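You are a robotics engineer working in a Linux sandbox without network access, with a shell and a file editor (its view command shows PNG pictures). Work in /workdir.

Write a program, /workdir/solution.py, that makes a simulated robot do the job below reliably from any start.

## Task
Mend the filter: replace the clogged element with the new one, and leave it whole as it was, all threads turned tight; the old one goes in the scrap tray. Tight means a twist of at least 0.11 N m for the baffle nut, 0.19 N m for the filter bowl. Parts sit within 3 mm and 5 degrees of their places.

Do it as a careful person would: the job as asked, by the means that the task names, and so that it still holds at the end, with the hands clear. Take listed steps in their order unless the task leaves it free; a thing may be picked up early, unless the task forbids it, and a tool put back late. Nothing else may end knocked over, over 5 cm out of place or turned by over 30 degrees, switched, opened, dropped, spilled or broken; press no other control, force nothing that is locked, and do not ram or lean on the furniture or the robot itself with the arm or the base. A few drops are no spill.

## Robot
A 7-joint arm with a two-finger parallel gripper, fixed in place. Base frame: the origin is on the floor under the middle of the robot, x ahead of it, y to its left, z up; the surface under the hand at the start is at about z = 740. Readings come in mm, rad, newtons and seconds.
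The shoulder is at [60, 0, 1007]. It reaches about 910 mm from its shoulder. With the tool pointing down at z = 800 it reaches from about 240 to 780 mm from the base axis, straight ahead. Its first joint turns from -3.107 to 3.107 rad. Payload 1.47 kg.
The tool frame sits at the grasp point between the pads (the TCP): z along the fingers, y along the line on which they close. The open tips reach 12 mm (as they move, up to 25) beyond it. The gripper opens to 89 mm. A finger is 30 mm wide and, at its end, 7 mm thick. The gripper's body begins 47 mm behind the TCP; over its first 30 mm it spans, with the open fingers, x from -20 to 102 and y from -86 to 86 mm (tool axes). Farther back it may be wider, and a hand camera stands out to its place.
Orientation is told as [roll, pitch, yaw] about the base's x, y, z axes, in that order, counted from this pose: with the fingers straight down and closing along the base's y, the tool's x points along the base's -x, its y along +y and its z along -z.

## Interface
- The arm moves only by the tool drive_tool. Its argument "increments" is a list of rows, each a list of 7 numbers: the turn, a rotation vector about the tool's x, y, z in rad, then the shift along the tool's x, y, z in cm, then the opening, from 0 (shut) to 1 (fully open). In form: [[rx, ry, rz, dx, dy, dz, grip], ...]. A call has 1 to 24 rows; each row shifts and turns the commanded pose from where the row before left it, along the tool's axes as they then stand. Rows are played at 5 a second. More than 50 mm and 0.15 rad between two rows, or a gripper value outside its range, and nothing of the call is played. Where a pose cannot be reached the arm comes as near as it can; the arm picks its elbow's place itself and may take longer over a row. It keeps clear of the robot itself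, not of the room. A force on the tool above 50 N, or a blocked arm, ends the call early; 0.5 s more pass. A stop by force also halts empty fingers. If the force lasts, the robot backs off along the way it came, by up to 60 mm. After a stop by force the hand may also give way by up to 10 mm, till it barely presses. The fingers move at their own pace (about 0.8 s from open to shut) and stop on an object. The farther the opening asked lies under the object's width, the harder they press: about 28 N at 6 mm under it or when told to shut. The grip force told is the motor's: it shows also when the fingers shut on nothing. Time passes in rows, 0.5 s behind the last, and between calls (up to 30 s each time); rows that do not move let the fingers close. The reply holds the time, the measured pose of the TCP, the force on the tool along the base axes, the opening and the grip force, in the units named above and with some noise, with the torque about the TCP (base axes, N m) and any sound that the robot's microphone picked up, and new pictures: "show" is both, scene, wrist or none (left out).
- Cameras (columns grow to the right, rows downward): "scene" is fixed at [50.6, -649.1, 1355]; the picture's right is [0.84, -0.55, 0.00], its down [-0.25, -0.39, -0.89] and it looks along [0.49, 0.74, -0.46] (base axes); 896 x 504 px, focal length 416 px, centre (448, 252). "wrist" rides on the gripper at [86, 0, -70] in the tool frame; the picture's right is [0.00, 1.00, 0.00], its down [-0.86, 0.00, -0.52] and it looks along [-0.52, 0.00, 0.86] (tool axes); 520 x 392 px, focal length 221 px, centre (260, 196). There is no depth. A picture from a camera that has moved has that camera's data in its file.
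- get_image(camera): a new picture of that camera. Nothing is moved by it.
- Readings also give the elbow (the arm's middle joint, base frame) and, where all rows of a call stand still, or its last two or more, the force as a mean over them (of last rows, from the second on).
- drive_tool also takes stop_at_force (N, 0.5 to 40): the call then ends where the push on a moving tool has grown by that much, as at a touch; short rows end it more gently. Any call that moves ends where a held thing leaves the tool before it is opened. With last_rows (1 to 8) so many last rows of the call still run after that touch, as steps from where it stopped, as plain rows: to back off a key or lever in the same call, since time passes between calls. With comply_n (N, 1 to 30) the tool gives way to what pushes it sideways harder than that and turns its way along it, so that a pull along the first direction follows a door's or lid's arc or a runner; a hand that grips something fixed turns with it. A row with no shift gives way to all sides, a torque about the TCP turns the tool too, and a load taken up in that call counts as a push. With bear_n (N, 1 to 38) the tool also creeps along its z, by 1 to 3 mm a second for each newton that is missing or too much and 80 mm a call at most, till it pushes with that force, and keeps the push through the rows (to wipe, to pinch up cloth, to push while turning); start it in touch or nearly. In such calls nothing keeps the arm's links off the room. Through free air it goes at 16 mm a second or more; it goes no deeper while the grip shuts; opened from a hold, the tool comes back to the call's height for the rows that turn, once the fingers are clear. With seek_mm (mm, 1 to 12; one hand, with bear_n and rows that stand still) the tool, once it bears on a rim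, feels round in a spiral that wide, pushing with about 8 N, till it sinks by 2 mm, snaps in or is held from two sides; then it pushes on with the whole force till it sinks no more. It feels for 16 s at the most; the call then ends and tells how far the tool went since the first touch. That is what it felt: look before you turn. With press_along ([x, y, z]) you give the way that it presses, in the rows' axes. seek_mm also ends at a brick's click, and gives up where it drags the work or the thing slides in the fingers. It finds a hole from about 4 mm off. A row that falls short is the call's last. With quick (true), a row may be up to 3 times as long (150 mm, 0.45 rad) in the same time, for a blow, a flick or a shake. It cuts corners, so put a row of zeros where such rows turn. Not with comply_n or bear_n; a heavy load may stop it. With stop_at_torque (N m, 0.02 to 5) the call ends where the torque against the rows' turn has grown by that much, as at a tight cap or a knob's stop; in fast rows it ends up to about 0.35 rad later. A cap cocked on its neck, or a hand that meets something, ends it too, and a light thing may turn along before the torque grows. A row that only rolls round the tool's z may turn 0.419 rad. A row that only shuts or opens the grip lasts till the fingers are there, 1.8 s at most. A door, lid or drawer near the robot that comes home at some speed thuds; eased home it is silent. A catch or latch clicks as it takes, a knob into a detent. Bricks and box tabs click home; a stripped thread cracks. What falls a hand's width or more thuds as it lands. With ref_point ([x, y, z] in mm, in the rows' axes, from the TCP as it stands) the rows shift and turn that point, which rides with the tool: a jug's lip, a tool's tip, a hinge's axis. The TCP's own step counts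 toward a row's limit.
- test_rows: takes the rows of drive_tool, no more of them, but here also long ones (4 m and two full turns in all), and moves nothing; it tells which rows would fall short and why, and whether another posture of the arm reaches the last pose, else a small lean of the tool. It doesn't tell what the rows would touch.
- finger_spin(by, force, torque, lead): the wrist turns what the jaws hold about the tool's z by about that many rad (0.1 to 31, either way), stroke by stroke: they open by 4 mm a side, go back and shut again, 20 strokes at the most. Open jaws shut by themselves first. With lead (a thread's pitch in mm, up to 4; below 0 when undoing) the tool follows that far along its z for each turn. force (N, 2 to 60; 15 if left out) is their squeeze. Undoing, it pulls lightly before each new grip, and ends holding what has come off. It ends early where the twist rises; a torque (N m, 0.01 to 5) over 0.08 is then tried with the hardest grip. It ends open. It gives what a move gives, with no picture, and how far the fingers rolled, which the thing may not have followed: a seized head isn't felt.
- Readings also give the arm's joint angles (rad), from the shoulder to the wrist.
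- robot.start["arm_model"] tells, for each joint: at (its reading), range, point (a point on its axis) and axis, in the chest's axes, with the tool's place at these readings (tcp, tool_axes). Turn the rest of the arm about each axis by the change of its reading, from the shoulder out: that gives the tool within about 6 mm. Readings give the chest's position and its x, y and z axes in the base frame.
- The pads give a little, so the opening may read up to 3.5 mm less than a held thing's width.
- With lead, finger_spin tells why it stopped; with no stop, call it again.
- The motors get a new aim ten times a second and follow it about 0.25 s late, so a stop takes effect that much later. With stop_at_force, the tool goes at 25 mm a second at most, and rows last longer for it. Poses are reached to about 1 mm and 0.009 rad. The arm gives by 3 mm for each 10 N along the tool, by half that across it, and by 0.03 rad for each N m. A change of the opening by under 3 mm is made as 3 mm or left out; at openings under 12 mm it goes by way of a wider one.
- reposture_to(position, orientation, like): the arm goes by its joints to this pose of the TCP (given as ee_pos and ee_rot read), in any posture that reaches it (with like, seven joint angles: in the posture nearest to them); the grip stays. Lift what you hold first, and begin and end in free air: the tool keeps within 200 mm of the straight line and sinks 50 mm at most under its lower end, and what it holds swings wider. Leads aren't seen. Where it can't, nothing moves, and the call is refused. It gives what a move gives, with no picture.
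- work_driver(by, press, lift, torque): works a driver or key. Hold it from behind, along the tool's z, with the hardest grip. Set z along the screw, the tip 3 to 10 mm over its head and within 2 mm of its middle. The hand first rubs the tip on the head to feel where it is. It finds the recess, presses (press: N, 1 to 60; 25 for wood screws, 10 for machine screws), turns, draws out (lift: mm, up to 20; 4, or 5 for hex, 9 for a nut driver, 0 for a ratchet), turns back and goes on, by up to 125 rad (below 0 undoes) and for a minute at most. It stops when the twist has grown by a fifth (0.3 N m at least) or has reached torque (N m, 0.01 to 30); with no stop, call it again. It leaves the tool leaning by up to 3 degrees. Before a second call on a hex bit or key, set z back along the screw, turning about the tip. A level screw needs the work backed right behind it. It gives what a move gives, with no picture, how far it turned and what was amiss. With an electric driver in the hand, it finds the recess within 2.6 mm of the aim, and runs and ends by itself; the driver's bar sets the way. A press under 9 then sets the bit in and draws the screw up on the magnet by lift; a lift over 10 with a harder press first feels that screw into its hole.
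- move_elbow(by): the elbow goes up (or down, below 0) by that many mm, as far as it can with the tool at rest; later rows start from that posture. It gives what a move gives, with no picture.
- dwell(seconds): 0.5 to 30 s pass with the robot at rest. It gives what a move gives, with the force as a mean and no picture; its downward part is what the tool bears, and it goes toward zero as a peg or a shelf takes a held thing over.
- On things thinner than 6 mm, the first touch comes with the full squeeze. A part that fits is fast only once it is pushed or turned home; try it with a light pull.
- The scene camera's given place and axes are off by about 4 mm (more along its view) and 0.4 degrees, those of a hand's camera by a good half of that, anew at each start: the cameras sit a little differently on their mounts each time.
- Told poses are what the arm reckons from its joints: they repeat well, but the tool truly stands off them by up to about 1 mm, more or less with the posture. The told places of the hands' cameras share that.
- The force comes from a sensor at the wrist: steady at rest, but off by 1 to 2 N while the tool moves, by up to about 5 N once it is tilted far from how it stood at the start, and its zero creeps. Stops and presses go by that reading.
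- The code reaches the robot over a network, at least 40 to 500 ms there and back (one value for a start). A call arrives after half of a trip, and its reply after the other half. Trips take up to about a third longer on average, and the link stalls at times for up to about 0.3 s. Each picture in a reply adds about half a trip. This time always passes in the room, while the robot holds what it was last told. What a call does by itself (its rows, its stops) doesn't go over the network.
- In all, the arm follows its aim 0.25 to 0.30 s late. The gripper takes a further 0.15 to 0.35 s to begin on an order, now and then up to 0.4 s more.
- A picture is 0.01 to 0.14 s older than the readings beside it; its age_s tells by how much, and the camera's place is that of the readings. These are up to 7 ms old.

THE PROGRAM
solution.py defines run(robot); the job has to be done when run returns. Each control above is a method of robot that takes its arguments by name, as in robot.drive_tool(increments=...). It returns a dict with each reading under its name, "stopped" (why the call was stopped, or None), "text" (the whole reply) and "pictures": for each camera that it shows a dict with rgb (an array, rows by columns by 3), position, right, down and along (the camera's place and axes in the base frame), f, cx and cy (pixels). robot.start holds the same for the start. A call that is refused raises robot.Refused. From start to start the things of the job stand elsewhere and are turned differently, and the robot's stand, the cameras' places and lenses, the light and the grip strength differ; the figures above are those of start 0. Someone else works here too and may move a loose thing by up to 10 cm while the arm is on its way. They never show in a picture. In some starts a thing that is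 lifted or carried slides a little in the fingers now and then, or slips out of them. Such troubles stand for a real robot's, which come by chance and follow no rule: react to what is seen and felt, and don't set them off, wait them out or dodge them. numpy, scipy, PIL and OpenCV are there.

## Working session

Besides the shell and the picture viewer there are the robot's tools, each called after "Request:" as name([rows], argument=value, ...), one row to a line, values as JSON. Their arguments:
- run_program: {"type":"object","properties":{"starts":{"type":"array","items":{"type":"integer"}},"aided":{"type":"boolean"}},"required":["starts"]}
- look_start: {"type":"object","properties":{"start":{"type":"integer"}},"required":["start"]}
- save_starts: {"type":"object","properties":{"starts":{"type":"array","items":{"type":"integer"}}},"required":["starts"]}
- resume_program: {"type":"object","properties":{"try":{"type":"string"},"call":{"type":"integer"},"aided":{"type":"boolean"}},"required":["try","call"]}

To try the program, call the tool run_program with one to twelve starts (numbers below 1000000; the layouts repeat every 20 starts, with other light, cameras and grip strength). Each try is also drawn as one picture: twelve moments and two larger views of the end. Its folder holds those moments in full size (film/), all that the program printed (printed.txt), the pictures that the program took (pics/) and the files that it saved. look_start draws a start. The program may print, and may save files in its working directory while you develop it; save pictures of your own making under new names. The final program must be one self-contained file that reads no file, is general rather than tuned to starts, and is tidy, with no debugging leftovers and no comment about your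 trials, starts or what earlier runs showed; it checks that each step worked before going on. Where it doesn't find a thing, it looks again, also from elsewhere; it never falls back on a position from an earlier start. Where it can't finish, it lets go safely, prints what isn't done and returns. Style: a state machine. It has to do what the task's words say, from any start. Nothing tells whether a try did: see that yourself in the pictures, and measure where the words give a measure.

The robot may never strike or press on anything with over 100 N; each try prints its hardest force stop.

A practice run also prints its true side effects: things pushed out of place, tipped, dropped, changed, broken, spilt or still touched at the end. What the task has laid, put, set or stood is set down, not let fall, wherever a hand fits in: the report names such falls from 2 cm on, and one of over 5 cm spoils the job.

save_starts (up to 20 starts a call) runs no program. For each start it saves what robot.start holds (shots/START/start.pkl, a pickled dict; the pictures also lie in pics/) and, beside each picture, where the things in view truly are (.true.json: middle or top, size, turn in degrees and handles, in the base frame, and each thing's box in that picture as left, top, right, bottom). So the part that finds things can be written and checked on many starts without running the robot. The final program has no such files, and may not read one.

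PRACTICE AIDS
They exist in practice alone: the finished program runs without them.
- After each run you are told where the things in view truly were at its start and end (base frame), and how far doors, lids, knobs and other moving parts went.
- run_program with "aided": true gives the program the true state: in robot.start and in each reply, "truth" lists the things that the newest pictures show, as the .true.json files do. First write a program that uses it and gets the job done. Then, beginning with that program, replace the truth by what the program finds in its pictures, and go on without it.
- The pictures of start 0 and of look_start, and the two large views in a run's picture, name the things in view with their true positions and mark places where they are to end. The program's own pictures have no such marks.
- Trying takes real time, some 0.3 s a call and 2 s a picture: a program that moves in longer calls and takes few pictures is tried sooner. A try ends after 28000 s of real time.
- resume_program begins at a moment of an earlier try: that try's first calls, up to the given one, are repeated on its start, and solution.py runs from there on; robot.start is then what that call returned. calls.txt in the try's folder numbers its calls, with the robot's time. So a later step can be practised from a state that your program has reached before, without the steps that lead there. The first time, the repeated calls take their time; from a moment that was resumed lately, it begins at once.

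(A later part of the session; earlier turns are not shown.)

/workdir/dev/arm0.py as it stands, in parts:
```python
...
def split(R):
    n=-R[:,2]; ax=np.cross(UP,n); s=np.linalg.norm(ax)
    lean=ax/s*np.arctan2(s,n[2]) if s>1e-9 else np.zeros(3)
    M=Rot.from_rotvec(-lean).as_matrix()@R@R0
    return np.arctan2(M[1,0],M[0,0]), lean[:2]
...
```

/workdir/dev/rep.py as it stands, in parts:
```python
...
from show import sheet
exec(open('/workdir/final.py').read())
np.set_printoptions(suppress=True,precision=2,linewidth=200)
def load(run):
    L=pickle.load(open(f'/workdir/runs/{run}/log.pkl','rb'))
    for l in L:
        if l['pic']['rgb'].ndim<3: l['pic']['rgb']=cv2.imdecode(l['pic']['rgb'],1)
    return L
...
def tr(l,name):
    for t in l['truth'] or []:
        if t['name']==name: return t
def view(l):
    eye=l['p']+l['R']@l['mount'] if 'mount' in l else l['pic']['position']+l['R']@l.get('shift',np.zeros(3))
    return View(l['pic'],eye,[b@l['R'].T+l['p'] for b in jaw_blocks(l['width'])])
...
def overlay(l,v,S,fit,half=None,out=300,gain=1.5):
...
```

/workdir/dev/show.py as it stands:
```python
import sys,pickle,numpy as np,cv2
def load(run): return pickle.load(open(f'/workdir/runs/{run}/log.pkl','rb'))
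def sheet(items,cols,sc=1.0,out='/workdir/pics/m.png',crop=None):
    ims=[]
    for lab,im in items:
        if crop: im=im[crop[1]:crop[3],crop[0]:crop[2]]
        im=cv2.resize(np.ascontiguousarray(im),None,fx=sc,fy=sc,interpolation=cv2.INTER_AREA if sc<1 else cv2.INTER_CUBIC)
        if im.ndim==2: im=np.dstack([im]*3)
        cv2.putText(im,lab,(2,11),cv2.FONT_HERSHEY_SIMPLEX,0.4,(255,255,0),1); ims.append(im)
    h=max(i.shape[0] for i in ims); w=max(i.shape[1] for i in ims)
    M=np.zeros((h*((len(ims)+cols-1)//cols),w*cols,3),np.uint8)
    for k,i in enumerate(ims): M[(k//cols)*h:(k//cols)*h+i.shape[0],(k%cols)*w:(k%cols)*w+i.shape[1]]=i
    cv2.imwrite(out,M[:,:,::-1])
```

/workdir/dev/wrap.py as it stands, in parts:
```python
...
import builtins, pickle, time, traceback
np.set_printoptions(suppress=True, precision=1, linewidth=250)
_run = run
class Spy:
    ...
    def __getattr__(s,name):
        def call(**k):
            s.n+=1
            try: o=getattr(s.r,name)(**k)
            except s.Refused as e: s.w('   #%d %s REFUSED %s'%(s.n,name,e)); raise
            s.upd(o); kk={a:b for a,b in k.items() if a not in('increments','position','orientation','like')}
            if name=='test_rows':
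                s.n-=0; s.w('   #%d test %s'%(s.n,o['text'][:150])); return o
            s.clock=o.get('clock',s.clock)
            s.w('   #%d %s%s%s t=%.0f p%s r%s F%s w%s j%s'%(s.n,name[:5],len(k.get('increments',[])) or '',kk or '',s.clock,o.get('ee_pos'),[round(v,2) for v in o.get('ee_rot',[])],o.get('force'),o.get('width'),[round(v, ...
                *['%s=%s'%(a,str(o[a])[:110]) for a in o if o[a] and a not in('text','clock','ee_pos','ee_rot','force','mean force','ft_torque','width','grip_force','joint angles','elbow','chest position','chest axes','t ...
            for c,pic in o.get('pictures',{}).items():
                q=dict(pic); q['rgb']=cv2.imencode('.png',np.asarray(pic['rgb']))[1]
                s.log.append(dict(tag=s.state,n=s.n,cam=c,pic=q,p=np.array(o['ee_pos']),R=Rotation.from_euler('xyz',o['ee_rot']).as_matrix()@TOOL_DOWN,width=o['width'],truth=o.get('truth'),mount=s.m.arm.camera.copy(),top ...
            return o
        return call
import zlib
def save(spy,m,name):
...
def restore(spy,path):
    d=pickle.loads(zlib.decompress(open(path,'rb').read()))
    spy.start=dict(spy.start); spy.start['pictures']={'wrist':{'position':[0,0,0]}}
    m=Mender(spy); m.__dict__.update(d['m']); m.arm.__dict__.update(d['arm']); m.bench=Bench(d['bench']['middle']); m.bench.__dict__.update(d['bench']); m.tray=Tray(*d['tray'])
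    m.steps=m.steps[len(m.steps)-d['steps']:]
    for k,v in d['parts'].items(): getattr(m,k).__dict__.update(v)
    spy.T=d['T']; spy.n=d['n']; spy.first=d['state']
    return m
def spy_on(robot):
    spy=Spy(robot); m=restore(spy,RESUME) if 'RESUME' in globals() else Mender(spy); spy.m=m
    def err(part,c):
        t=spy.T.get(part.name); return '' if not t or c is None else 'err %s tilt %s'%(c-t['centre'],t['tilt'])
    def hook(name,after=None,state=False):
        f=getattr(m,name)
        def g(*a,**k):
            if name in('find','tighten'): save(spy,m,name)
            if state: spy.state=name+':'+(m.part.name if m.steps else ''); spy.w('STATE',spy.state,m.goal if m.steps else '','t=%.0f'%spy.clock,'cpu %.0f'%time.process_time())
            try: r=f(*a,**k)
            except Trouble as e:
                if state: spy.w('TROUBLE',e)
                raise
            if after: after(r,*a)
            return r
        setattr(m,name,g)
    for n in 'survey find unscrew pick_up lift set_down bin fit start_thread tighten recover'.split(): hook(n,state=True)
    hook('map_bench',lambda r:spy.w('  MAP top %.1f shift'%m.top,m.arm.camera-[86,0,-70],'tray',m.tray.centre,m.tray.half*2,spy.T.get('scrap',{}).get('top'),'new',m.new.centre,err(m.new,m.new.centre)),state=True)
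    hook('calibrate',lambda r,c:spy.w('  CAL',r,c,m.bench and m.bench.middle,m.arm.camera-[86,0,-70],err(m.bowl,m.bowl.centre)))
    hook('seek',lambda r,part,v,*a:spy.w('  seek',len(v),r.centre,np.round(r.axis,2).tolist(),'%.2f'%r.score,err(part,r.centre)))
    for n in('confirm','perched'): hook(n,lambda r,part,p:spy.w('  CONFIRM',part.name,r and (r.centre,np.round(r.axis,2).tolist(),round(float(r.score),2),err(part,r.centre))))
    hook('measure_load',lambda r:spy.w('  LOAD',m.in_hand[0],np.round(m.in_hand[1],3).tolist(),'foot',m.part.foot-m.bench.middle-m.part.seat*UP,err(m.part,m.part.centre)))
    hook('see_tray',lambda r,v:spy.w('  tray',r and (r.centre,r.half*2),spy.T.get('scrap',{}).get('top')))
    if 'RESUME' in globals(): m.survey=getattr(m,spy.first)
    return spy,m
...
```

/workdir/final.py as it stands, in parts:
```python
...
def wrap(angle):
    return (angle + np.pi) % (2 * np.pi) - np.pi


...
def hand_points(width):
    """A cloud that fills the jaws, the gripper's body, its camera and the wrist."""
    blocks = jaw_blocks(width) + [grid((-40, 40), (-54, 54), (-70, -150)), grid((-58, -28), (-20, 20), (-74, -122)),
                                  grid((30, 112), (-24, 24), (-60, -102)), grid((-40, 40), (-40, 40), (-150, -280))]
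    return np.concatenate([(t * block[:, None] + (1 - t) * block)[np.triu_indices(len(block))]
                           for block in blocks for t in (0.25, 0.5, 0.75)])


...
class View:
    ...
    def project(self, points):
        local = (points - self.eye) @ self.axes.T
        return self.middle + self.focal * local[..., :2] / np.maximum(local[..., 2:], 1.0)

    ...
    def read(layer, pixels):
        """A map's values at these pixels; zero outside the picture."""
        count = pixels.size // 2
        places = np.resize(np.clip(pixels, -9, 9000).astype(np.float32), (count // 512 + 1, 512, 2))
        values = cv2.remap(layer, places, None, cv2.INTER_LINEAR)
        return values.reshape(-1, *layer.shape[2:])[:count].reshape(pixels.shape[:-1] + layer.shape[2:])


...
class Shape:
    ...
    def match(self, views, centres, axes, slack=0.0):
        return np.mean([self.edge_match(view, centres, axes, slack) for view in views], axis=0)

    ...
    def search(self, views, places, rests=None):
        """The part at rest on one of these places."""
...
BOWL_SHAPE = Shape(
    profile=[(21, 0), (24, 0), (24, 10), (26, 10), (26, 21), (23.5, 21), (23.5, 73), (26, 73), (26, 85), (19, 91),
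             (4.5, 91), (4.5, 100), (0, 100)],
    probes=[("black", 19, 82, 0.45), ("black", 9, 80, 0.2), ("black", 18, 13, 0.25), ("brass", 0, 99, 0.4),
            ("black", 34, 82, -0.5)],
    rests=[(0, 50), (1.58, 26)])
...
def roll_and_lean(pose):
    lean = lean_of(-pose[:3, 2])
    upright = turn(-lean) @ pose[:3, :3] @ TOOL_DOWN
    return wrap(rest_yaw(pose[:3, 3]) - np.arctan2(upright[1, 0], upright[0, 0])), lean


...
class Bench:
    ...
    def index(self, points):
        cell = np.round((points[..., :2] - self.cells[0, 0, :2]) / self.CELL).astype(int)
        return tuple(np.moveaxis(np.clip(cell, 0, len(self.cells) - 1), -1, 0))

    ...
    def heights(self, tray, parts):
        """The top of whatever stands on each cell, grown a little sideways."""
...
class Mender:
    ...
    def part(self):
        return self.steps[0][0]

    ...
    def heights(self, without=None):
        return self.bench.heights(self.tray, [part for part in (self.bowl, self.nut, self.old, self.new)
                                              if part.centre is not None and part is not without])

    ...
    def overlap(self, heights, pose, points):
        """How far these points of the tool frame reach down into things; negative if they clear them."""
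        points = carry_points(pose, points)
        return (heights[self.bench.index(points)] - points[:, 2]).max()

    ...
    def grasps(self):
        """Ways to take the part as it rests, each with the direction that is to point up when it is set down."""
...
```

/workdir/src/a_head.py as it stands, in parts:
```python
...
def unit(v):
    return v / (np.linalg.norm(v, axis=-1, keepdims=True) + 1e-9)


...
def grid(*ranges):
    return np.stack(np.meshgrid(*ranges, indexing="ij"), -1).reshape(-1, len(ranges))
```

Request:
run_program(starts=[11,12,15,16], aided=true)

```text
start 11: the program ran to its end; ended at 687 s after 211 calls; force stops 0; side effects: none; picture: runs/027_start11/film.png
truly, at the start (base frame, mm): new element middle [584.0, 129.0, 759.0], turned 125.0 degrees; baffle nut middle [550.0, 300.0, 846.0], turned -90.0 degrees; filter bowl middle [550.0, 300.0, 838.0], turned -90.0 degrees; clogged element middle [550.0, 300.0, 819.0], turned -90.0 degrees; scrap top [545.0, 500.0, 744.0], turned -90.0 degrees
truly, at the end (base frame, mm): new element middle [584.0, 129.0, 759.0], turned 125.0 degrees; baffle nut middle [550.0, 300.0, 846.0], turned -90.0 degrees; filter bowl middle [579.0, 418.0, 766.0], turned -76.0 degrees; clogged element middle [550.0, 300.0, 819.0], turned -90.0 degrees; scrap top [543.0, 506.0, 744.0], turned -88.0 degrees; leaflet middle [747.0, 239.0, 873.0], turned -94.0 degrees; scrap tray middle [543.0, 506.0, 755.0], turned -88.0 degrees
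Stopped, as the filter bowl was not found. Not done: filter bowl set aside; baffle nut set aside; clogged element put in the scrap tray; new element fitted; baffle nut fitted; filter bowl fitted.

start 12: the program ran to its end; ended at 1209 s after 378 calls; force stops 0; side effects: none; picture: runs/027_start12/film.png
truly, at the start (base frame, mm): new element middle [626.0, 86.0, 759.0], turned 58.0 degrees; baffle nut middle [550.0, 150.0, 846.0], turned -90.0 degrees; filter bowl middle [550.0, 150.0, 838.0], turned -90.0 degrees; clogged element middle [550.0, 150.0, 819.0], turned -90.0 degrees; scrap top [545.0, 350.0, 744.0], turned -90.0 degrees; gripper finger middle [550.0, -198.0, 770.0], turned -90.0 degrees; knurled nut middle [625.0, -195.0, 755.0], turned -90.0 degrees
truly, at the end (base frame, mm): new element middle [689.0, 204.0, 754.0], turned -2.0 degrees; baffle nut middle [445.0, -113.0, 748.0], turned 41.0 degrees; filter bowl middle [566.0, -3.0, 790.0], turned -119.0 degrees; clogged element middle [548.0, 356.0, 758.0], turned 91.0 degrees; scrap top [545.0, 350.0, 744.0], turned -90.0 degrees; leaflet middle [810.0, 289.0, 873.0], turned -87.0 degrees; scrap tray middle [545.0, 350.0, 755.0], turned -90.0 degrees
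new element: something is in the way
new element: something is in the way
new element: something is in the way
new element: something is in the way
new element: something is in the way
new element: something is in the way
new element: something is in the way
new element: something is in the way
new element: something is in the way
new element: the fingers met something
Stopped, as the new element could not be handled. Not done: new element fitted; baffle nut fitted; filter bowl fitted; clogged element put in the scrap tray.

start 15: the program ran to its end; ended at 751 s after 298 calls; force stops 0; side effects: none; picture: runs/027_start15/film.png
truly, at the start (base frame, mm): new element middle [449.0, -15.0, 759.0], turned -55.0 degrees; baffle nut middle [550.0, 200.0, 846.0], turned -90.0 degrees; filter bowl middle [550.0, 200.0, 838.0], turned -90.0 degrees; clogged element middle [550.0, 200.0, 819.0], turned -90.0 degrees; scrap top [545.0, 400.0, 744.0], turned -90.0 degrees; scrap tray middle [545.0, 400.0, 755.0], turned -90.0 degrees
truly, at the end (base frame, mm): new element middle [449.0, -15.0, 759.0], turned -55.0 degrees; baffle nut middle [550.0, 200.0, 846.0], turned -90.0 degrees; filter bowl middle [550.0, 48.0, 766.0], turned 7.0 degrees; clogged element middle [550.0, 200.0, 819.0], turned -90.0 degrees; scrap top [544.0, 401.0, 744.0], turned -90.0 degrees; leaflet middle [780.0, 67.0, 873.0], turned -91.0 degrees; gripper finger middle [550.0, -148.0, 770.0], turned -90.0 degrees; knurled nut middle [625.0, -145.0, 755.0], turned -90.0 degrees
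Stopped, as the filter bowl could not be handled. Not done: filter bowl set aside; baffle nut set aside; clogged element put in the scrap tray; new element fitted; baffle nut fitted; filter bowl fitted.

start 16: the program ran to its end; ended at 1699 s after 589 calls; force stops 0; side effects: none; picture: runs/027_start16/film.png
truly, at the start (base frame, mm): new element middle [521.0, 320.0, 759.0], turned 154.0 degrees; baffle nut middle [650.0, 250.0, 846.0], turned -90.0 degrees; filter bowl middle [650.0, 250.0, 838.0], turned -90.0 degrees; clogged element middle [650.0, 250.0, 819.0], turned -90.0 degrees; scrap top [645.0, 450.0, 744.0], turned -90.0 degrees
truly, at the end (base frame, mm): new element middle [521.0, 320.0, 759.0], turned 154.0 degrees; baffle nut middle [650.0, 250.0, 846.0], turned -90.0 degrees; filter bowl middle [667.0, 491.0, 783.0], turned 68.0 degrees; clogged element middle [650.0, 250.0, 819.0], turned -90.0 degrees; scrap top [646.0, 456.0, 744.0], turned -92.0 degrees; scrap tray middle [646.0, 456.0, 755.0], turned -92.0 degrees; leaflet middle [871.0, 300.0, 873.0], turned -73.0 degrees
filter bowl: the fingers met something
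filter bowl: the fingers met something
filter bowl: the fingers met something
filter bowl: the fingers met something
filter bowl: the fingers met something
filter bowl: the fingers met something
filter bowl: the fingers met something
filter bowl: the fingers met something
filter bowl: the fingers met something
filter bowl: the fingers met something
Stopped, as the filter bowl could not be handled. Not done: filter bowl set aside; baffle nut set aside; clogged element put in the scrap tray; new element fitted; baffle nut fitted; filter bowl fitted.
```

```bash
cd /workdir && python dev/sm.py 027_start11 027_start12 027_start15 027_start16 | cut -c1-330
```

```text
===== 027_start11
 | survey CAL True [545.4 306.2 838. ] [551. 299.1 742.8] [-1.7 1.3 -0.6] err [ 1. -0.9 2.8] tilt 0 | map_bench .61 MAP top 740.9 shift [-1.7  1.3  1.3] tray [546.7
find:filter@77 .41 .38 .40 C(551,299,838) err [ 1. -0.9 0.4] | unscrew S-12.235 S-3.665"it has come off its thread and is still " | lift | set_down !!DROP at [15.   4.3  0. ] !!injected | recover
find:filter@204 .27 .28 .25 .29 .28 .28 .25 .35 .28 CNone CNone .27 .29 .29 .28 .30 .29 .27 .28 .33 .29 CNone .51 .26 .28 .27 .31 .29 .28 .29 .32 .30 CNone .07 .65 .26 .26 .25 .31 .27 .30 .29 .28 .29 CNone .04 .28 .04 .07 CNone .43 .27 .25 .26 .29 .25 .27 .26 .31 .29 CNone .17 CNone CNone CNone
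END t=686 cpu 173
===== 027_start12
 | survey CAL True [548. 152.6 838. ] [550.2 150.4 737.1] [ 2.7 1.6 -0.3] err [ 0.2 0.4 -2.9] tilt 0 | map_bench .67 MAP top 740.5 shift [ 2.7  1.6 -3.8] tray [544.8
find:filter@84 .46 .44 .45 C(550,150,838) err [0.1 0.3 0. ] | unscrew S-12.235 S-3.142"it has come off its thread and is still " | lift | set_down !!DROP at [-13.1   6.    0. ] !!injected | recover
find:filter@212 .28 .14 .22 .21 C(551,155,843)[0.04, 0.21, 0.98] err [ 0.2 0.7 -0. ] tilt 12 | pick_up | lift | set_down
find:filter@277 .50 .57 .53 C(566,-3,790) err [ 0.5 -0.1 0.5]
find:baffle@288 .79 .94 .79 C(550,150,847) err [-0. 0.3 0.9] | unscrew S-15.882 S-12.566 S-9.599"it has come off its thread and is still " | lift | set_down !!DROP at [ -7.9 -10.5   0. ] !!injected | recover
find:baffle@515 .10 .10 CNone CNone .87 .56 .37 .45 C(492,-178,755)[-0.63, -0.71, -0.33] err [0.7 0.6 0.4] tilt 110 | pick_up | lift | set_down
find:baffle@604 1.01 .97 .98 C(445,-113,749) err [-0.3 0.4 1. ]
find:clogged@618 .54 .49 .55 C(550,151,820) err [0.4 0.7 0.7] | pick_up | lift | bin !!DROP at [20.2 36.4  0. ] !!injected | recover
find:clogged@657 .33 .45 .38 C(653,296,754)[-0.91, -0.42, 0.0] err [0. 0.5 0.5] tilt 90 | pick_up | lift | bin
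find:clogged@722 .46 .59 .38 C(548,356,760)[-1.0, -0.02, 0.01] err [-0.4 0.5 1.6] tilt 90
find:new@737 .66 .70 .66 C(626,87,760) err [-0.4 0.6 0.5] | pick_up | lift | fit !!DROP at [23.5  6.   0. ] !!injected | recover
find:new@780 .54 .39 .47 C(688,203,754)[0.06, 1.0, 0.0] err [-0.5 1.1 0.5] tilt 90 | pick_up !!something is in the way | recover
find:new@815 .39 .26 .32 C(687,203,754)[0.07, 1.0, 0.0] err [-1.4 1. 0.5] tilt 90 | pick_up !!something is in the way | recover
find:new@852 .41 .25 .32 C(686,204,754)[0.03, 1.0, 0.0] err [-0.6 0.6 0.5] tilt 90 | pick_up !!something is in the way | recover
find:new@896 .33 .28 .29 .44 .36 C(688,204,754)[0.07, 1.0, 0.0] err [-0.3 1.4 0.5] tilt 90 | pick_up !!something is in the way | recover
find:new@944 .48 .29 .38 C(687,204,754)[-0.06, -1.0, 0.0] err [-0.8 0.9 0.5] tilt 90 | pick_up !!something is in the way | recover
find:new@985 .47 .30 .38 C(688,204,754)[0.05, 1.0, 0.0] err [-0.4 1.3 0.5] tilt 90 | pick_up !!something is in the way | recover
find:new@1027 .49 .31 .37 C(688,204,754)[0.06, 1.0, 0.0] err [-0.2 1.2 0.5] tilt 90 | pick_up !!something is in the way | recover
find:new@1069 .45 .30 .38 C(688,204,754)[0.05, 1.0, 0.0] err [-1.1 0.5 0.5] tilt 90 | pick_up !!something is in the way | recover
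find:new@1110 .47 .32 .36 C(688,204,754)[0.04, 1.0, 0.0] err [-1. 0.4 0.5] tilt 90 | pick_up !!something is in the way | recover
find:new@1147 .51 .36 .43 C(688,204,754)[0.03, 1.0, 0.0] err [-1.2 0.4 0.5] tilt 90 | pick_up !!the fingers met something | recover
find:new@1187 .55 .52 .52 C(688,204,754)[-0.06, -1.0, 0.0] err [-1.1 0.5 0.5] tilt 90
END t=1209 cpu 59
===== 027_start15
 | survey CAL True [548.7 200.8 838. ] [550. 200. 739.2] [ 0.6 0.5 -0.3] err [-0. -0. -0.8] tilt 0 | map_bench .50 MAP top 740.6 shift [ 0.6  0.5 -1.7] tray [544.5
find:filter@84 .41 .39 .40 C(550,200,839) err [0.1 0.1 0.7] | unscrew S-15.376"it has come off its thread and is still " | lift | set_down !!DROP at [23.9 -5.5  0. ] !!injected | recover
find:filter@196 .24 .35 .26 .28 .26 .22 .20 .28 .23 CNone CNone .26 .42 .30 .34 C(615,320,767)[-0.37, -0.93, -0.01] err [ 0.1 -0.7 0.6] tilt 92 | pick_up | lift | set_down
find:filter@332 .28 .33 .30 .42 .33 C(550,44,767)[-0.14, 0.99, -0.01] err [ 0.2 -0. 0.6] tilt 92 | pick_up | lift | set_down
find:filter@375 .29 .30 .27 .39 .32 C(551,46,767)[-0.14, 0.99, -0.01] err [0.3 0.5 0.6] tilt 92 | pick_up | lift | set_down
find:filter@416 .26 .35 .26 .36 .34 C(550,46,767)[-0.14, 0.99, -0.01] err [0.1 0.7 0.6] tilt 92 | pick_up | lift | set_down
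find:filter@458 .31 .33 .29 .40 .32 C(550,45,767)[-0.14, 0.99, -0.01] err [-0.1 0.2 0.6] tilt 92 | pick_up | lift | set_down
find:filter@500 .28 .29 .27 .40 .32 C(550,44,767)[-0.15, 0.99, -0.01] err [0.3 0.4 0.6] tilt 92 | pick_up | lift | set_down
find:filter@541 .27 .33 .27 .40 .33 C(550,46,767)[-0.15, 0.99, -0.01] err [0.1 0.8 0.6] tilt 92 | pick_up | lift | set_down
find:filter@583 .29 .36 .29 .40 .35 C(551,46,767)[-0.15, 0.99, -0.01] err [-0.1 0.5 0.6] tilt 92 | pick_up | lift | set_down
find:filter@623 .28 .31 .25 .39 .31 .42 .32 C(550,46,768)[-0.15, 0.99, -0.03] err [ 0.2 -0.5 2.2] tilt 92 | pick_up | lift | set_down
find:filter@676 .28 .36 .30 .38 .30 C(550,46,768)[-0.15, 0.99, -0.03] err [-0.3 -0.5 2.4] tilt 92 | pick_up | lift | set_down
find:filter@716 .27 .31 .27 .38 .30 .43 .31 C(550,48,768)[-0.16, 0.99, -0.03] err [ 0. -0.2 2.4] tilt 92
END t=751 cpu 157
===== 027_start16
 | survey CAL True [651.7 250. 838. ] [650. 250.7 740.6] [-2. -1.3 -0.4] err [0. 0.7 0.6] tilt 0 | map_bench .67 MAP top 740.3 shift [-2.  -1.3 -0.1] tray [644.1
find:filter@73 .48 .41 .44 C(650,251,837) err [-0.4 0.7 -0.7] | unscrew S-12.409 S-3.142"it has come off its thread and is still " | lift | set_down !!DROP at [-8.6 30.2  0. ] !!injected | recover
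find:filter@198 .07 .06 CNone CNone .24 .00 -0.07 CNone .18 .21 .07 .07 CNone .10 .02 -0.01 .05 .10 CNone C(666,488,784)[-0.82, -0.32, -0.48] err [-0.2 1.2 1.2] tilt 119 | pick_up !!the fingers met something | recover
find:filter@418 .01 .11 CNone .06 .16 .21 -0.05 -0.02 CNone .09 .02 .22 .04 .15 CNone .04 .18 C(665,489,784)[-0.82, -0.31, -0.48] err [-0.6 0.6 1.4] tilt 119 | pick_up !!the fingers met something | recover
find:filter@556 .02 .09 CNone .05 .17 .18 .09 .04 .09 .06 .14 C(666,489,784)[-0.82, -0.31, -0.48] err [0.1 0.4 0.7] tilt 119 | pick_up !!the fingers met something | recover
find:filter@670 .02 .11 CNone .05 .15 .22 -0.06 -0.03 CNone .11 .02 .12 .07 .17 C(667,489,784)[-0.82, -0.3, -0.49] err [0.4 0.3 1.2] tilt 119 | pick_up !!the fingers met something | recover
find:filter@794 .05 .08 CNone .08 .23 .05 .07 CNone .22 -0.08 -0.06 CNone .10 .03 .11 .03 .17 C(668,490,784)[-0.83, -0.3, -0.48] err [-0.3 0.6 0.9] tilt 119 | pick_up !!the fingers met something | recover
find:filter@932 .05 .11 CNone .06 .20 .21 -0.06 -0.04 CNone .08 .05
   #339 reposture_to REFUSED it found no way there; nothing moved .22 .06 .12 CNone .07 .15 C(668,490,784)[-0.83, -0.3, -0.48] err [-0.5 0.9 1.1] tilt 119 | pick_up !!the fingers met something | recover
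find:filter@1074 .08 .11 CNone .03 .18 .20 .09 .04 .22 .10 .12 CNone .04 .19 C(667,490,784)[-0.82, -0.3, -0.48] err [-0.6 1.2 1.4] tilt 119 | pick_up !!the fingers met something | recover
find:filter@1201 .07 .07 CNone .08 .22 .05 .07 CNone .25 -0.05 -0.03 CNone .08 .04 .15 .04 .15 C(667,490,784)[-0.83, -0.3, -0.48] err [-0.7 0.5 1. ] tilt 119 | pick_up !!the fingers met something | recover
find:filter@1344 .07 .09 CNone .05 .14 .22 -0.08 .00 CNone .10 .05 .13 .05 .17 C(668,491,784)[-0.82, -0.3, -0.48] err [-0.4 0.7 1. ] tilt 119 | pick_up !!the fingers met something | recover
find:filter@1468 .04 .12 CNone .05 .16 .19 .09 .02 .30 .04 .10 CNone .05 .17 C(668,491,784)[-0.82, -0.3, -0.48] err [-0.1 0.8 0.6] tilt 119 | pick_up !!the fingers met something | recover
find:filter@1598 .06 .10 CNone .04 .20 .16 .08 .03 .12 .06 .18 C(667,492,784)[-0.82, -0.3, -0.48] err [0.3 0.6 0.6] tilt 119
END t=1699 cpu 270
```

View /workdir/runs/027_start16/film.png

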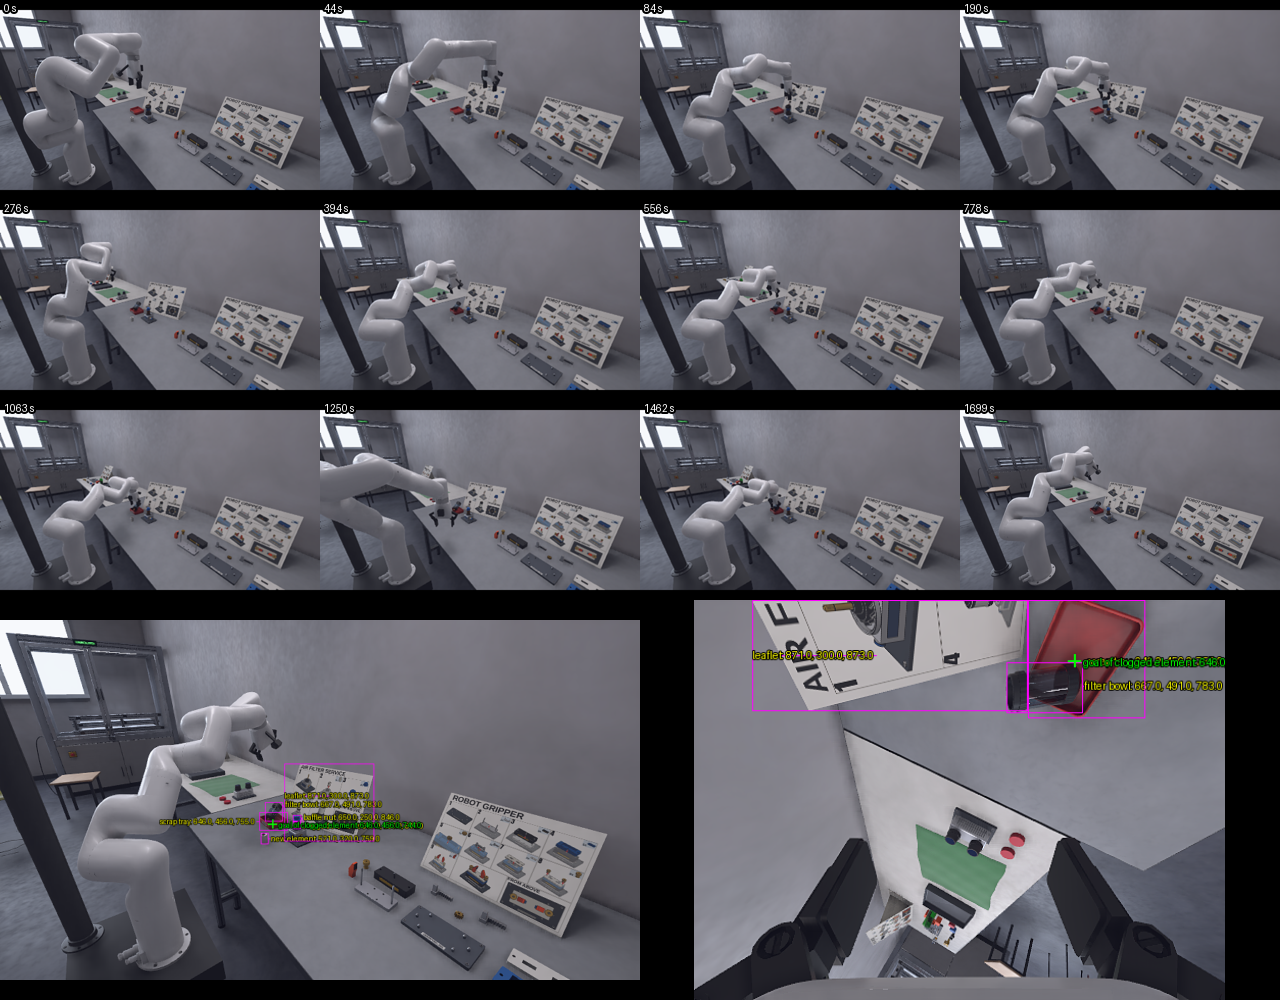

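```bash
cd /workdir && cat > dev/off.py <<'E'
import sys,time,pickle,zlib,glob,re
from show import sheet
exec(open('/workdir/final.py').read())
src=open('/workdir/dev/wrap.py').read(); exec(src[src.index('import zlib'):src.index('def spy_on')])
exec(open('/workdir/dev/rep.py').read().split("np.set_printoptions",1)[1].split('\n',1)[1])
np.set_printoptions(suppress=True,precision=2,linewidth=200)
class Dummy:
    start=dict(ee_rot=[0,0,0],ee_pos=[0,0,0],width=89,**{'joint angles':[0]*7})
def states(run): return sorted(int(re.search(r'state_(\d+)',f)[1]) for f in glob.glob(f'/workdir/runs/{run}/state_*.z'))
def state(run,n): return restore(Dummy(),f'/workdir/runs/{run}/state_{n}.z')
def hmap(m,h,marks=()):
    im=cv2.applyColorMap(np.uint8(np.clip((h-m.top)/250,0,1)**.6*255),cv2.COLORMAP_TURBO)[...,::-1].copy()
    im=cv2.resize(im,None,fx=4,fy=4,interpolation=cv2.INTER_NEAREST)
    for p in marks: i,j=m.bench.index(np.asarray(p)); cv2.circle(im,(int(j)*4+2,int(i)*4+2),3,(255,255,255),-1)
    return im[::-1,::-1]
E
cd dev; python - <<'E'
from off import *
ims=[]
for run,k in(('027_start15',4),('027_start12',9),('027_start16',3)):
    ns=states(run); m=state(run,ns[k]); part=m.part
    print(run,ns[k],part.name,part.centre,part.axis,m.bench.middle)
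    h=m.heights(part)
    for g in m.grasps()[::2]:
        r,l=roll_and_lean(g.pose); print('  ',g.pose[:3,3],'roll %.2f'%r,'lean',l,'up',g.up,'ov %.0f'%m.overlap(h,g.pose,hand_points(g.opening)),'%.0f'%m.overlap(h,g.pose,hand_points(g.opening-10)),'yz %.2f'%g.pose[2,1])
    ims.append(hmap(m,h,[part.centre])[150:750,150:750])
cv2.imwrite('/workdir/pics/m.png',np.hstack(ims)[...,::-1])
E
cd ..; awk '/STATE pick_up:new element fitted t=7[89]/,/STATE find/' runs/027_start12/trace.txt | cut -c1-200 | head -12;  awk '/STATE pick_up:filter/,/STATE find/' runs/027_start16/trace.txt | cut -c1-200 | head -12
```

```text
027_start15 145 filter bowl [550.09  44.96 766.45] [-0.14  0.99 -0.01] [549.96 199.99 740.55]
   [546.16  73.69 773.49] roll -1.56 lean [ 0. -0.  0.] up [0. 0. 1.] ov 21 21 yz -0.00
   [545.64  77.47 772.41] roll -1.55 lean [-0.54 -0.07  0.  ] up [-0.14  0.99  0.  ] ov 89 89 yz -0.00
   [545.64  77.41 772.45] roll -1.55 lean [-0.54 -0.07  0.  ] up [-0.14  0.99  0.  ] ov 88 88 yz -0.00
   [546.16  73.69 773.49] roll 1.59 lean [ 0. -0.  0.] up [0. 0. 1.] ov -15 -12 yz 0.00
   [545.31  79.89 769.95] roll 1.60 lean [-1.02 -0.14  0.  ] up [-0.14  0.99  0.  ] ov 90 90 yz 0.00
   [545.31  79.86 770.  ] roll 1.60 lean [-1.01 -0.14  0.  ] up [-0.14  0.99  0.  ] ov 89 89 yz 0.00
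027_start12 190 new element [625.36  86.68 756.09] [0. 0. 1.] [550.23 150.43 740.54]
   [625.36  86.68 779.09] roll -2.60 lean [ 0. -0.  0.] up [0. 0. 1.] ov 7 7 yz 0.00
   [625.36  86.68 779.09] roll -2.34 lean [ 0. -0.  0.] up [0. 0. 1.] ov 7 7 yz 0.00
   [625.36  86.68 779.09] roll -2.08 lean [ 0. -0.  0.] up [0. 0. 1.] ov 7 7 yz 0.00
   [625.36  86.68 779.09] roll -1.82 lean [ 0. -0.  0.] up [0. 0. 1.] ov -7 -8 yz 0.00
   [625.36  86.68 779.09] roll -1.56 lean [ 0. -0.  0.] up [0. 0. 1.] ov -9 -8 yz 0.00
   [625.36  86.68 779.09] roll -1.30 lean [ 0. -0.  0.] up [0. 0. 1.] ov -9 -8 yz 0.00
   [625.36  86.68 779.09] roll -1.04 lean [ 0. -0.  0.] up [0. 0. 1.] ov -9 -8 yz 0.00
   [625.36  86.68 779.09] roll -0.78 lean [ 0. -0.  0.] up [0. 0. 1.] ov 81 81 yz 0.00
   [625.36  86.68 779.09] roll -0.52 lean [ 0. -0.  0.] up [0. 0. 1.] ov 191 191 yz 0.00
   [625.36  86.68 779.09] roll -0.26 lean [ 0. -0.  0.] up [0. 0. 1.] ov 191 191 yz 0.00
   [625.36  86.68 779.09] roll 0.00 lean [ 0. -0.  0.] up [0. 0. 1.] ov 161 161 yz 0.00
   [625.36  86.68 779.09] roll 0.26 lean [ 0. -0.  0.] up [0. 0. 1.] ov 101 101 yz 0.00
   [625.36  86.68 779.09] roll 0.52 lean [ 0. -0.  0.] up [0. 0. 1.] ov -9 -8 yz 0.00
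   [625.36  86.68 779.09] roll 0.78 lean [ 0. -0.  0.] up [0. 0. 1.] ov -15 -8 yz 0.00
   [625.36  86.68 779.09] roll 1.04 lean [ 0. -0.  0.] up [0. 0. 1.] ov -9 -8 yz 0.00
   [625.36  86.68 779.09] roll 1.30 lean [ 0. -0.  0.] up [0. 0. 1.] ov 3 -8 yz 0.00
   [625.36  86.68 779.09] roll 1.56 lean [ 0. -0.  0.] up [0. 0. 1.] ov -7 -8 yz 0.00
   [625.36  86.68 779.09] roll 1.82 lean [ 0. -0.  0.] up [0. 0. 1.] ov -9 -8 yz 0.00
   [625.36  86.68 779.09] roll 2.08 lean [ 0. -0.  0.] up [0. 0. 1.] ov 1 1 yz 0.00
   [625.36  86.68 779.09] roll 2.34 lean [ 0. -0.  0.] up [0. 0. 1.] ov 1 1 yz 0.00
   [625.36  86.68 779.09] roll 2.60 lean [ 0. -0.  0.] up [0. 0. 1.] ov 1 1 yz 0.00
027_start16 178 filter bowl [665.56 488.51 784.4 ] [-0.82 -0.31 -0.48] [650.02 250.71 740.33]
   [641.83 479.52 777.66] roll -2.81 lean [ 0.11 -0.13  0.  ] up [0. 0. 1.] ov 11 14 yz 0.05
   [638.26 478.17 776.59] roll -2.81 lean [ 0.19 -0.51  0.  ] up [-0.94 -0.35  0.  ] ov 17 19 yz 0.00
   [638.31 478.19 776.62] roll -2.81 lean [ 0.19 -0.51  0.  ] up [-0.94 -0.35  0.  ] ov 17 19 yz 0.00
   [641.83 479.52 777.66] roll 0.33 lean [ 0.11 -0.13  0.  ] up [0. 0. 1.] ov 11 14 yz -0.05
   [635.97 477.3  774.12] roll 0.33 lean [ 0.36 -0.96  0.  ] up [-0.94 -0.35  0.  ] ov 13 20 yz -0.00
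   [636.01 477.32 774.18] roll 0.33 lean [ 0.36 -0.95  0.  ] up [-0.94 -0.35  0.  ] ov 13 20 yz -0.00
STATE pick_up:new element fitted t=792 cpu 44
   #217 test every row is in reach
   #218 drive3 t=795 p[688.8, 202.4, 1055.8] r[-0.04, 0.05, 2.75] F[-0.1, 0.0, 0.2] w88.4 j[0.2, 0.7, 0.2, 0.8, -0.2, 1.6, 0.8]
   #219 drive15 t=799 p[688.1, 209.2, 1055.8] r[0.07, 0.03, -1.62] F[0.5, 0.1, 0.4] w36.6 j[0.1, 0.8, 0.5, 0.8, -0.3, 1.6, -1.1]
   #220 drive2{'show': 'wrist'} t=801 p[687.5, 208.9, 1056.7] r[0.07, 0.03, -1.63] F[0.0, 0.3, 0.5] w36.6 j[0.1, 0.7, 0.5, 0.8, -0.3, 1.6, -1.1]
   #221 drive4 t=803 p[687.4, 208.1, 911.2] r[0.0, 0.0, -1.63] F[-0.2, 0.7, 0.7] w36.6 j[0.0, 0.8, 0.5, 1.1, -0.4, 1.3, -1.0]
   #222 drive17{'stop_at_force': 5.0} t=809 p[687.6, 207.6, 794.6] r[0.01, 0.0, -1.63] F[-0.4, 0.0, 0.5] w36.6 j[0.0, 0.9, 0.5, 1.3, -0.4, 1.0, -1.0] stopped=stopped in row 16: the force on the tool c
TROUBLE something is in the way
STATE recover:new element fitted t=809 cpu 44
   #223 drive13{'stop_at_force': 15} t=815 p[687.1, 208.6, 921.0] r[-0.0, -0.0, -1.63] F[0.0, 0.2, 0.4] w36.6 j[0.0, 0.8, 0.5, 1.1, -0.3, 1.3, -1.0]
  saved 223
STATE find:new element fitted t=815 cpu 44
STATE pick_up:filter bowl set aside t=395 cpu 63
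   #123 test every row is in reach
   #124 drive14 t=405 p[642.1, 478.7, 842.4] r[-0.05, 0.18, -2.77] F[-0.3, 0.5, 0.0] w70.8 j[0.8, 1.1, -0.2, 0.8, 0.2, 1.1, 0.2]
   #125 drive4{'stop_at_force': 5.0} t=406 p[641.8, 478.7, 817.3] r[-0.05, 0.17, -2.77] F[-0.2, 0.4, 0.1] w70.8 j[0.8, 1.1, -0.2, 0.8, 0.2, 1.1, 0.2]
   #126 drive2{'show': 'wrist'} t=408 p[641.9, 478.4, 817.3] r[-0.05, 0.17, -2.77] F[-0.2, 0.4, 0.2] w70.8 j[0.8, 1.1, -0.2, 0.8, 0.2, 1.1, 0.2]
   #127 drive5{'stop_at_force': 5.0} t=410 p[642.2, 478.3, 788.3] r[-0.06, 0.17, -2.77] F[-0.4, 0.1, 3.0] w71.2 j[0.8, 1.2, -0.2, 0.8, 0.2, 1.0, 0.2]
   #128 drive6{'stop_at_force': 5.0} t=412 p[642.1, 480.7, 787.5] r[-0.07, 0.17, -2.77] F[0.0, -0.6, 1.7] w71.2 j[0.8, 1.2, -0.2, 0.8, 0.2, 1.0, 0.2] stopped=stopped in row 6: the force on the tool ch
TROUBLE the fingers met something
STATE recover:filter bowl set aside t=412 cpu 63
   #129 drive14{'stop_at_force': 15} t=418 p[641.5, 481.3, 918.9] r[-0.08, 0.22, -2.77] F[-0.5, 0.3, -0.1] w70.8 j[0.8, 1.0, -0.2, 0.8, 0.2, 1.2, 0.2]
  saved 129
STATE find:filter bowl set aside t=418 cpu 63
```

View /workdir/pics/m.png

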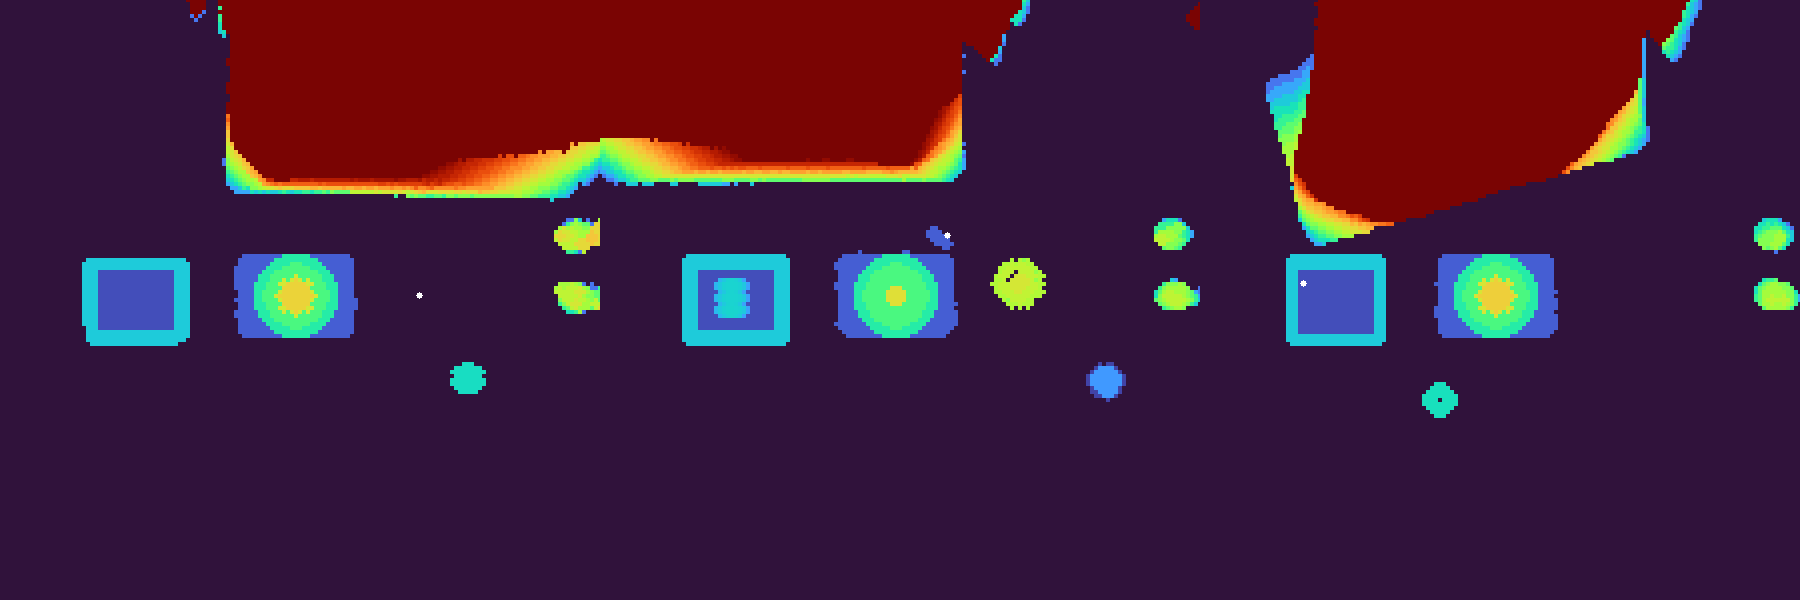

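```bash
cd /workdir/dev; python - <<'E'
from rep import *
ims=[];S=BOWL_SHAPE
for run,lo,hi,cnt in(('027_start11',60,200,5),('027_start15',100,200,5),('026_start14',70,110,5)):
    k=0
    for l in load(run):
        t=tr(l,'filter bowl')
        if not t or not lo<l['n']<hi or abs(t['tilt']-91)>4 or l['p'][2]>1000 or l['p'][2]<880 or k>=cnt: continue
        v=view(l); c=np.array(t['centre']); f=S.search([v],c*[1,1,0]+grid(np.arange(-4,5,2.),np.arange(-4,5,2.),[l['top']]),S.rests[1:])
        e=S.match([v],f.centre[None],f.axis[None])[0]
        ac=unit(np.cross(f.axis,v.eye-f.centre))
        print(run,l['n'],'%.2f edge %.2f'%(f.score,e),[[round(float(v.read(v.colours[col],v.project((f.centre+h*f.axis+s*r*ac)[None]))[0]),1) for s in(-1,1)] for col,r,h,w in S.probes])
        ims.append(overlay(l,v,S,f,gain=1.6)); k+=1
sheet(ims,5)
E
```

```text
027_start11 64 0.28 edge 0.28 [[1.0, 1.0], [1.0, 1.0], [1.0, 1.0], [1.0, 1.0], [0.9, 0.0]]
027_start11 67 0.29 edge 0.29 [[1.0, 1.0], [0.9, 1.0], [0.8, 0.8], [1.0, 1.0], [0.0, 0.0]]
027_start11 71 0.28 edge 0.28 [[1.0, 1.0], [1.0, 1.0], [0.7, 1.0], [1.0, 1.0], [0.8, 0.0]]
027_start11 75 0.35 edge 0.35 [[1.0, 1.0], [1.0, 1.0], [1.0, 1.0], [0.0, 0.0], [0.3, 0.0]]
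027_start11 82 0.36 edge 0.36 [[0.8, 1.0], [0.0, 1.0], [0.6, 1.0], [1.0, 1.0], [0.0, 0.0]]
027_start15 108 0.28 edge 0.28 [[1.0, 1.0], [1.0, 1.0], [1.0, 1.0], [1.0, 1.0], [0.0, 0.0]]
027_start15 110 0.33 edge 0.33 [[1.0, 1.0], [1.0, 1.0], [1.0, 1.0], [0.0, 0.0], [0.0, 0.0]]
027_start15 112 0.42 edge 0.42 [[1.0, 1.0], [0.2, 1.0], [1.0, 1.0], [0.0, 0.0], [0.0, 0.0]]
027_start15 128 0.29 edge 0.29 [[1.0, 1.0], [1.0, 1.0], [1.0, 1.0], [1.0, 1.0], [0.0, 0.0]]
027_start15 130 0.30 edge 0.30 [[1.0, 1.0], [1.0, 1.0], [1.0, 1.0], [0.0, 0.0], [0.0, 0.0]]
026_start14 77 0.31 edge 0.31 [[1.0, 1.0], [1.0, 1.0], [1.0, 1.0], [1.0, 1.0], [0.0, 0.0]]
026_start14 79 0.41 edge 0.41 [[1.0, 1.0], [1.0, 1.0], [1.0, 0.7], [1.0, 1.0], [0.0, 0.0]]
026_start14 101 0.46 edge 0.46 [[1.0, 1.0], [1.0, 1.0], [1.0, 1.0], [1.0, 1.0], [0.0, 0.0]]
026_start14 103 0.27 edge 0.29 [[0.0, 1.0], [0.6, 1.0], [0.3, 1.0], [0.0, 0.0], [0.0, 0.0]]Traceback (most recent call last):
  File "<stdin>", line 13, in <module>
  File "/workdir/dev/show.py", line 5, in sheet
    for lab,im in items:
        ^^^^^^
ValueError: too many values to unpack (expected 2)
```

View /workdir/pics/m.png

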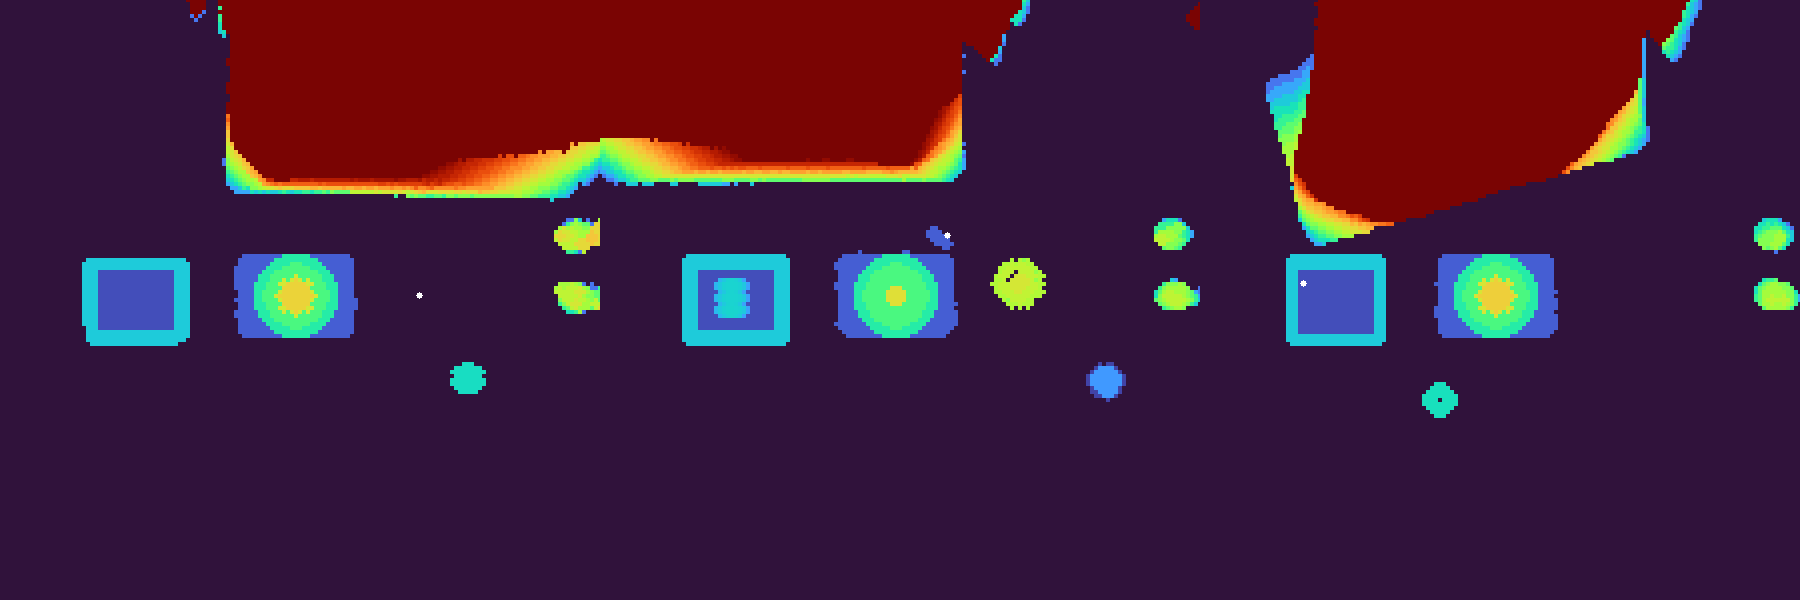

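```bash
cd /workdir; python - <<'E'
import glob,re,numpy as np,collections
T=collections.defaultdict(list)
for f in glob.glob('runs/02[0-7]*/trace.txt'):
    for l in open(f):
        if l.startswith('STATE'): part=l.split(':')[1].split()[0]
        m=re.match(r'  seek (\d) .*\] (-?\d\.\d\d) err \[(.*?)\] tilt (\d+)',l)
        if m:
            e=np.linalg.norm([float(x) for x in m[3].split()])
            T[(m[1],part,'false' if e>25 else 'near' if e>4 else 'true')].append(float(m[2]))
for k in sorted(T): v=np.sort(T[k]); print(k,len(v),v[:6],v[-6:])
E
```

```text
('1', 'baffle', 'false') 28 [0.03 0.04 0.07 0.08 0.09 0.1 ] [0.19 0.19 0.21 0.23 0.27 0.3 ]
('1', 'baffle', 'near') 15 [0.7  0.73 0.74 0.74 0.75 0.76] [0.85 0.85 0.89 0.92 0.96 0.97]
('1', 'baffle', 'true') 116 [0.37 0.56 0.67 0.69 0.71 0.71] [1.09 1.1  1.11 1.11 1.14 1.14]
('1', 'clogged', 'near') 35 [0.42 0.44 0.44 0.45 0.46 0.47] [0.71 0.71 0.71 0.72 0.72 0.72]
('1', 'clogged', 'true') 57 [0.25 0.33 0.37 0.38 0.39 0.4 ] [0.71 0.71 0.72 0.74 0.77 0.78]
('1', 'filter', 'false') 160 [-0.08 -0.08 -0.07 -0.06 -0.06 -0.06] [0.22 0.23 0.24 0.25 0.28 0.3 ]
('1', 'filter', 'near') 13 [0.02 0.02 0.04 0.05 0.07 0.08] [0.14 0.28 0.4  0.43 0.44 0.46]
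('1', 'filter', 'true') 234 [0.17 0.22 0.22 0.24 0.25 0.26] [0.58 0.58 0.6  0.6  0.61 0.65]
('1', 'new', 'false') 6 [0.1  0.12 0.12 0.14 0.15 0.2 ] [0.1  0.12 0.12 0.14 0.15 0.2 ]
('1', 'new', 'near') 9 [0.25 0.26 0.28 0.29 0.3  0.31] [0.29 0.3  0.31 0.32 0.6  0.77]
('1', 'new', 'true') 95 [0.3  0.32 0.33 0.36 0.39 0.39] [0.74 0.75 0.75 0.75 0.76 0.76]
('2', 'baffle', 'near') 4 [0.67 0.68 0.81 0.87] [0.67 0.68 0.81 0.87]
('2', 'baffle', 'true') 61 [0.45 0.62 0.63 0.65 0.66 0.66] [1.02 1.02 1.02 1.03 1.04 1.04]
('2', 'clogged', 'near') 15 [0.3  0.36 0.36 0.37 0.38 0.38] [0.42 0.43 0.51 0.51 0.6  0.62]
('2', 'clogged', 'true') 31 [0.29 0.3  0.33 0.35 0.38 0.38] [0.57 0.58 0.61 0.63 0.65 0.67]
('2', 'filter', 'near') 5 [0.21 0.42 0.44 0.46 0.46] [0.21 0.42 0.44 0.46 0.46]
('2', 'filter', 'true') 152 [0.2  0.23 0.25 0.25 0.25 0.25] [0.67 0.68 0.68 0.69 0.73 0.74]
('2', 'new', 'near') 1 [0.56] [0.56]
('2', 'new', 'true') 50 [0.29 0.32 0.32 0.36 0.36 0.37] [0.7  0.71 0.72 0.73 0.73 0.74]
```

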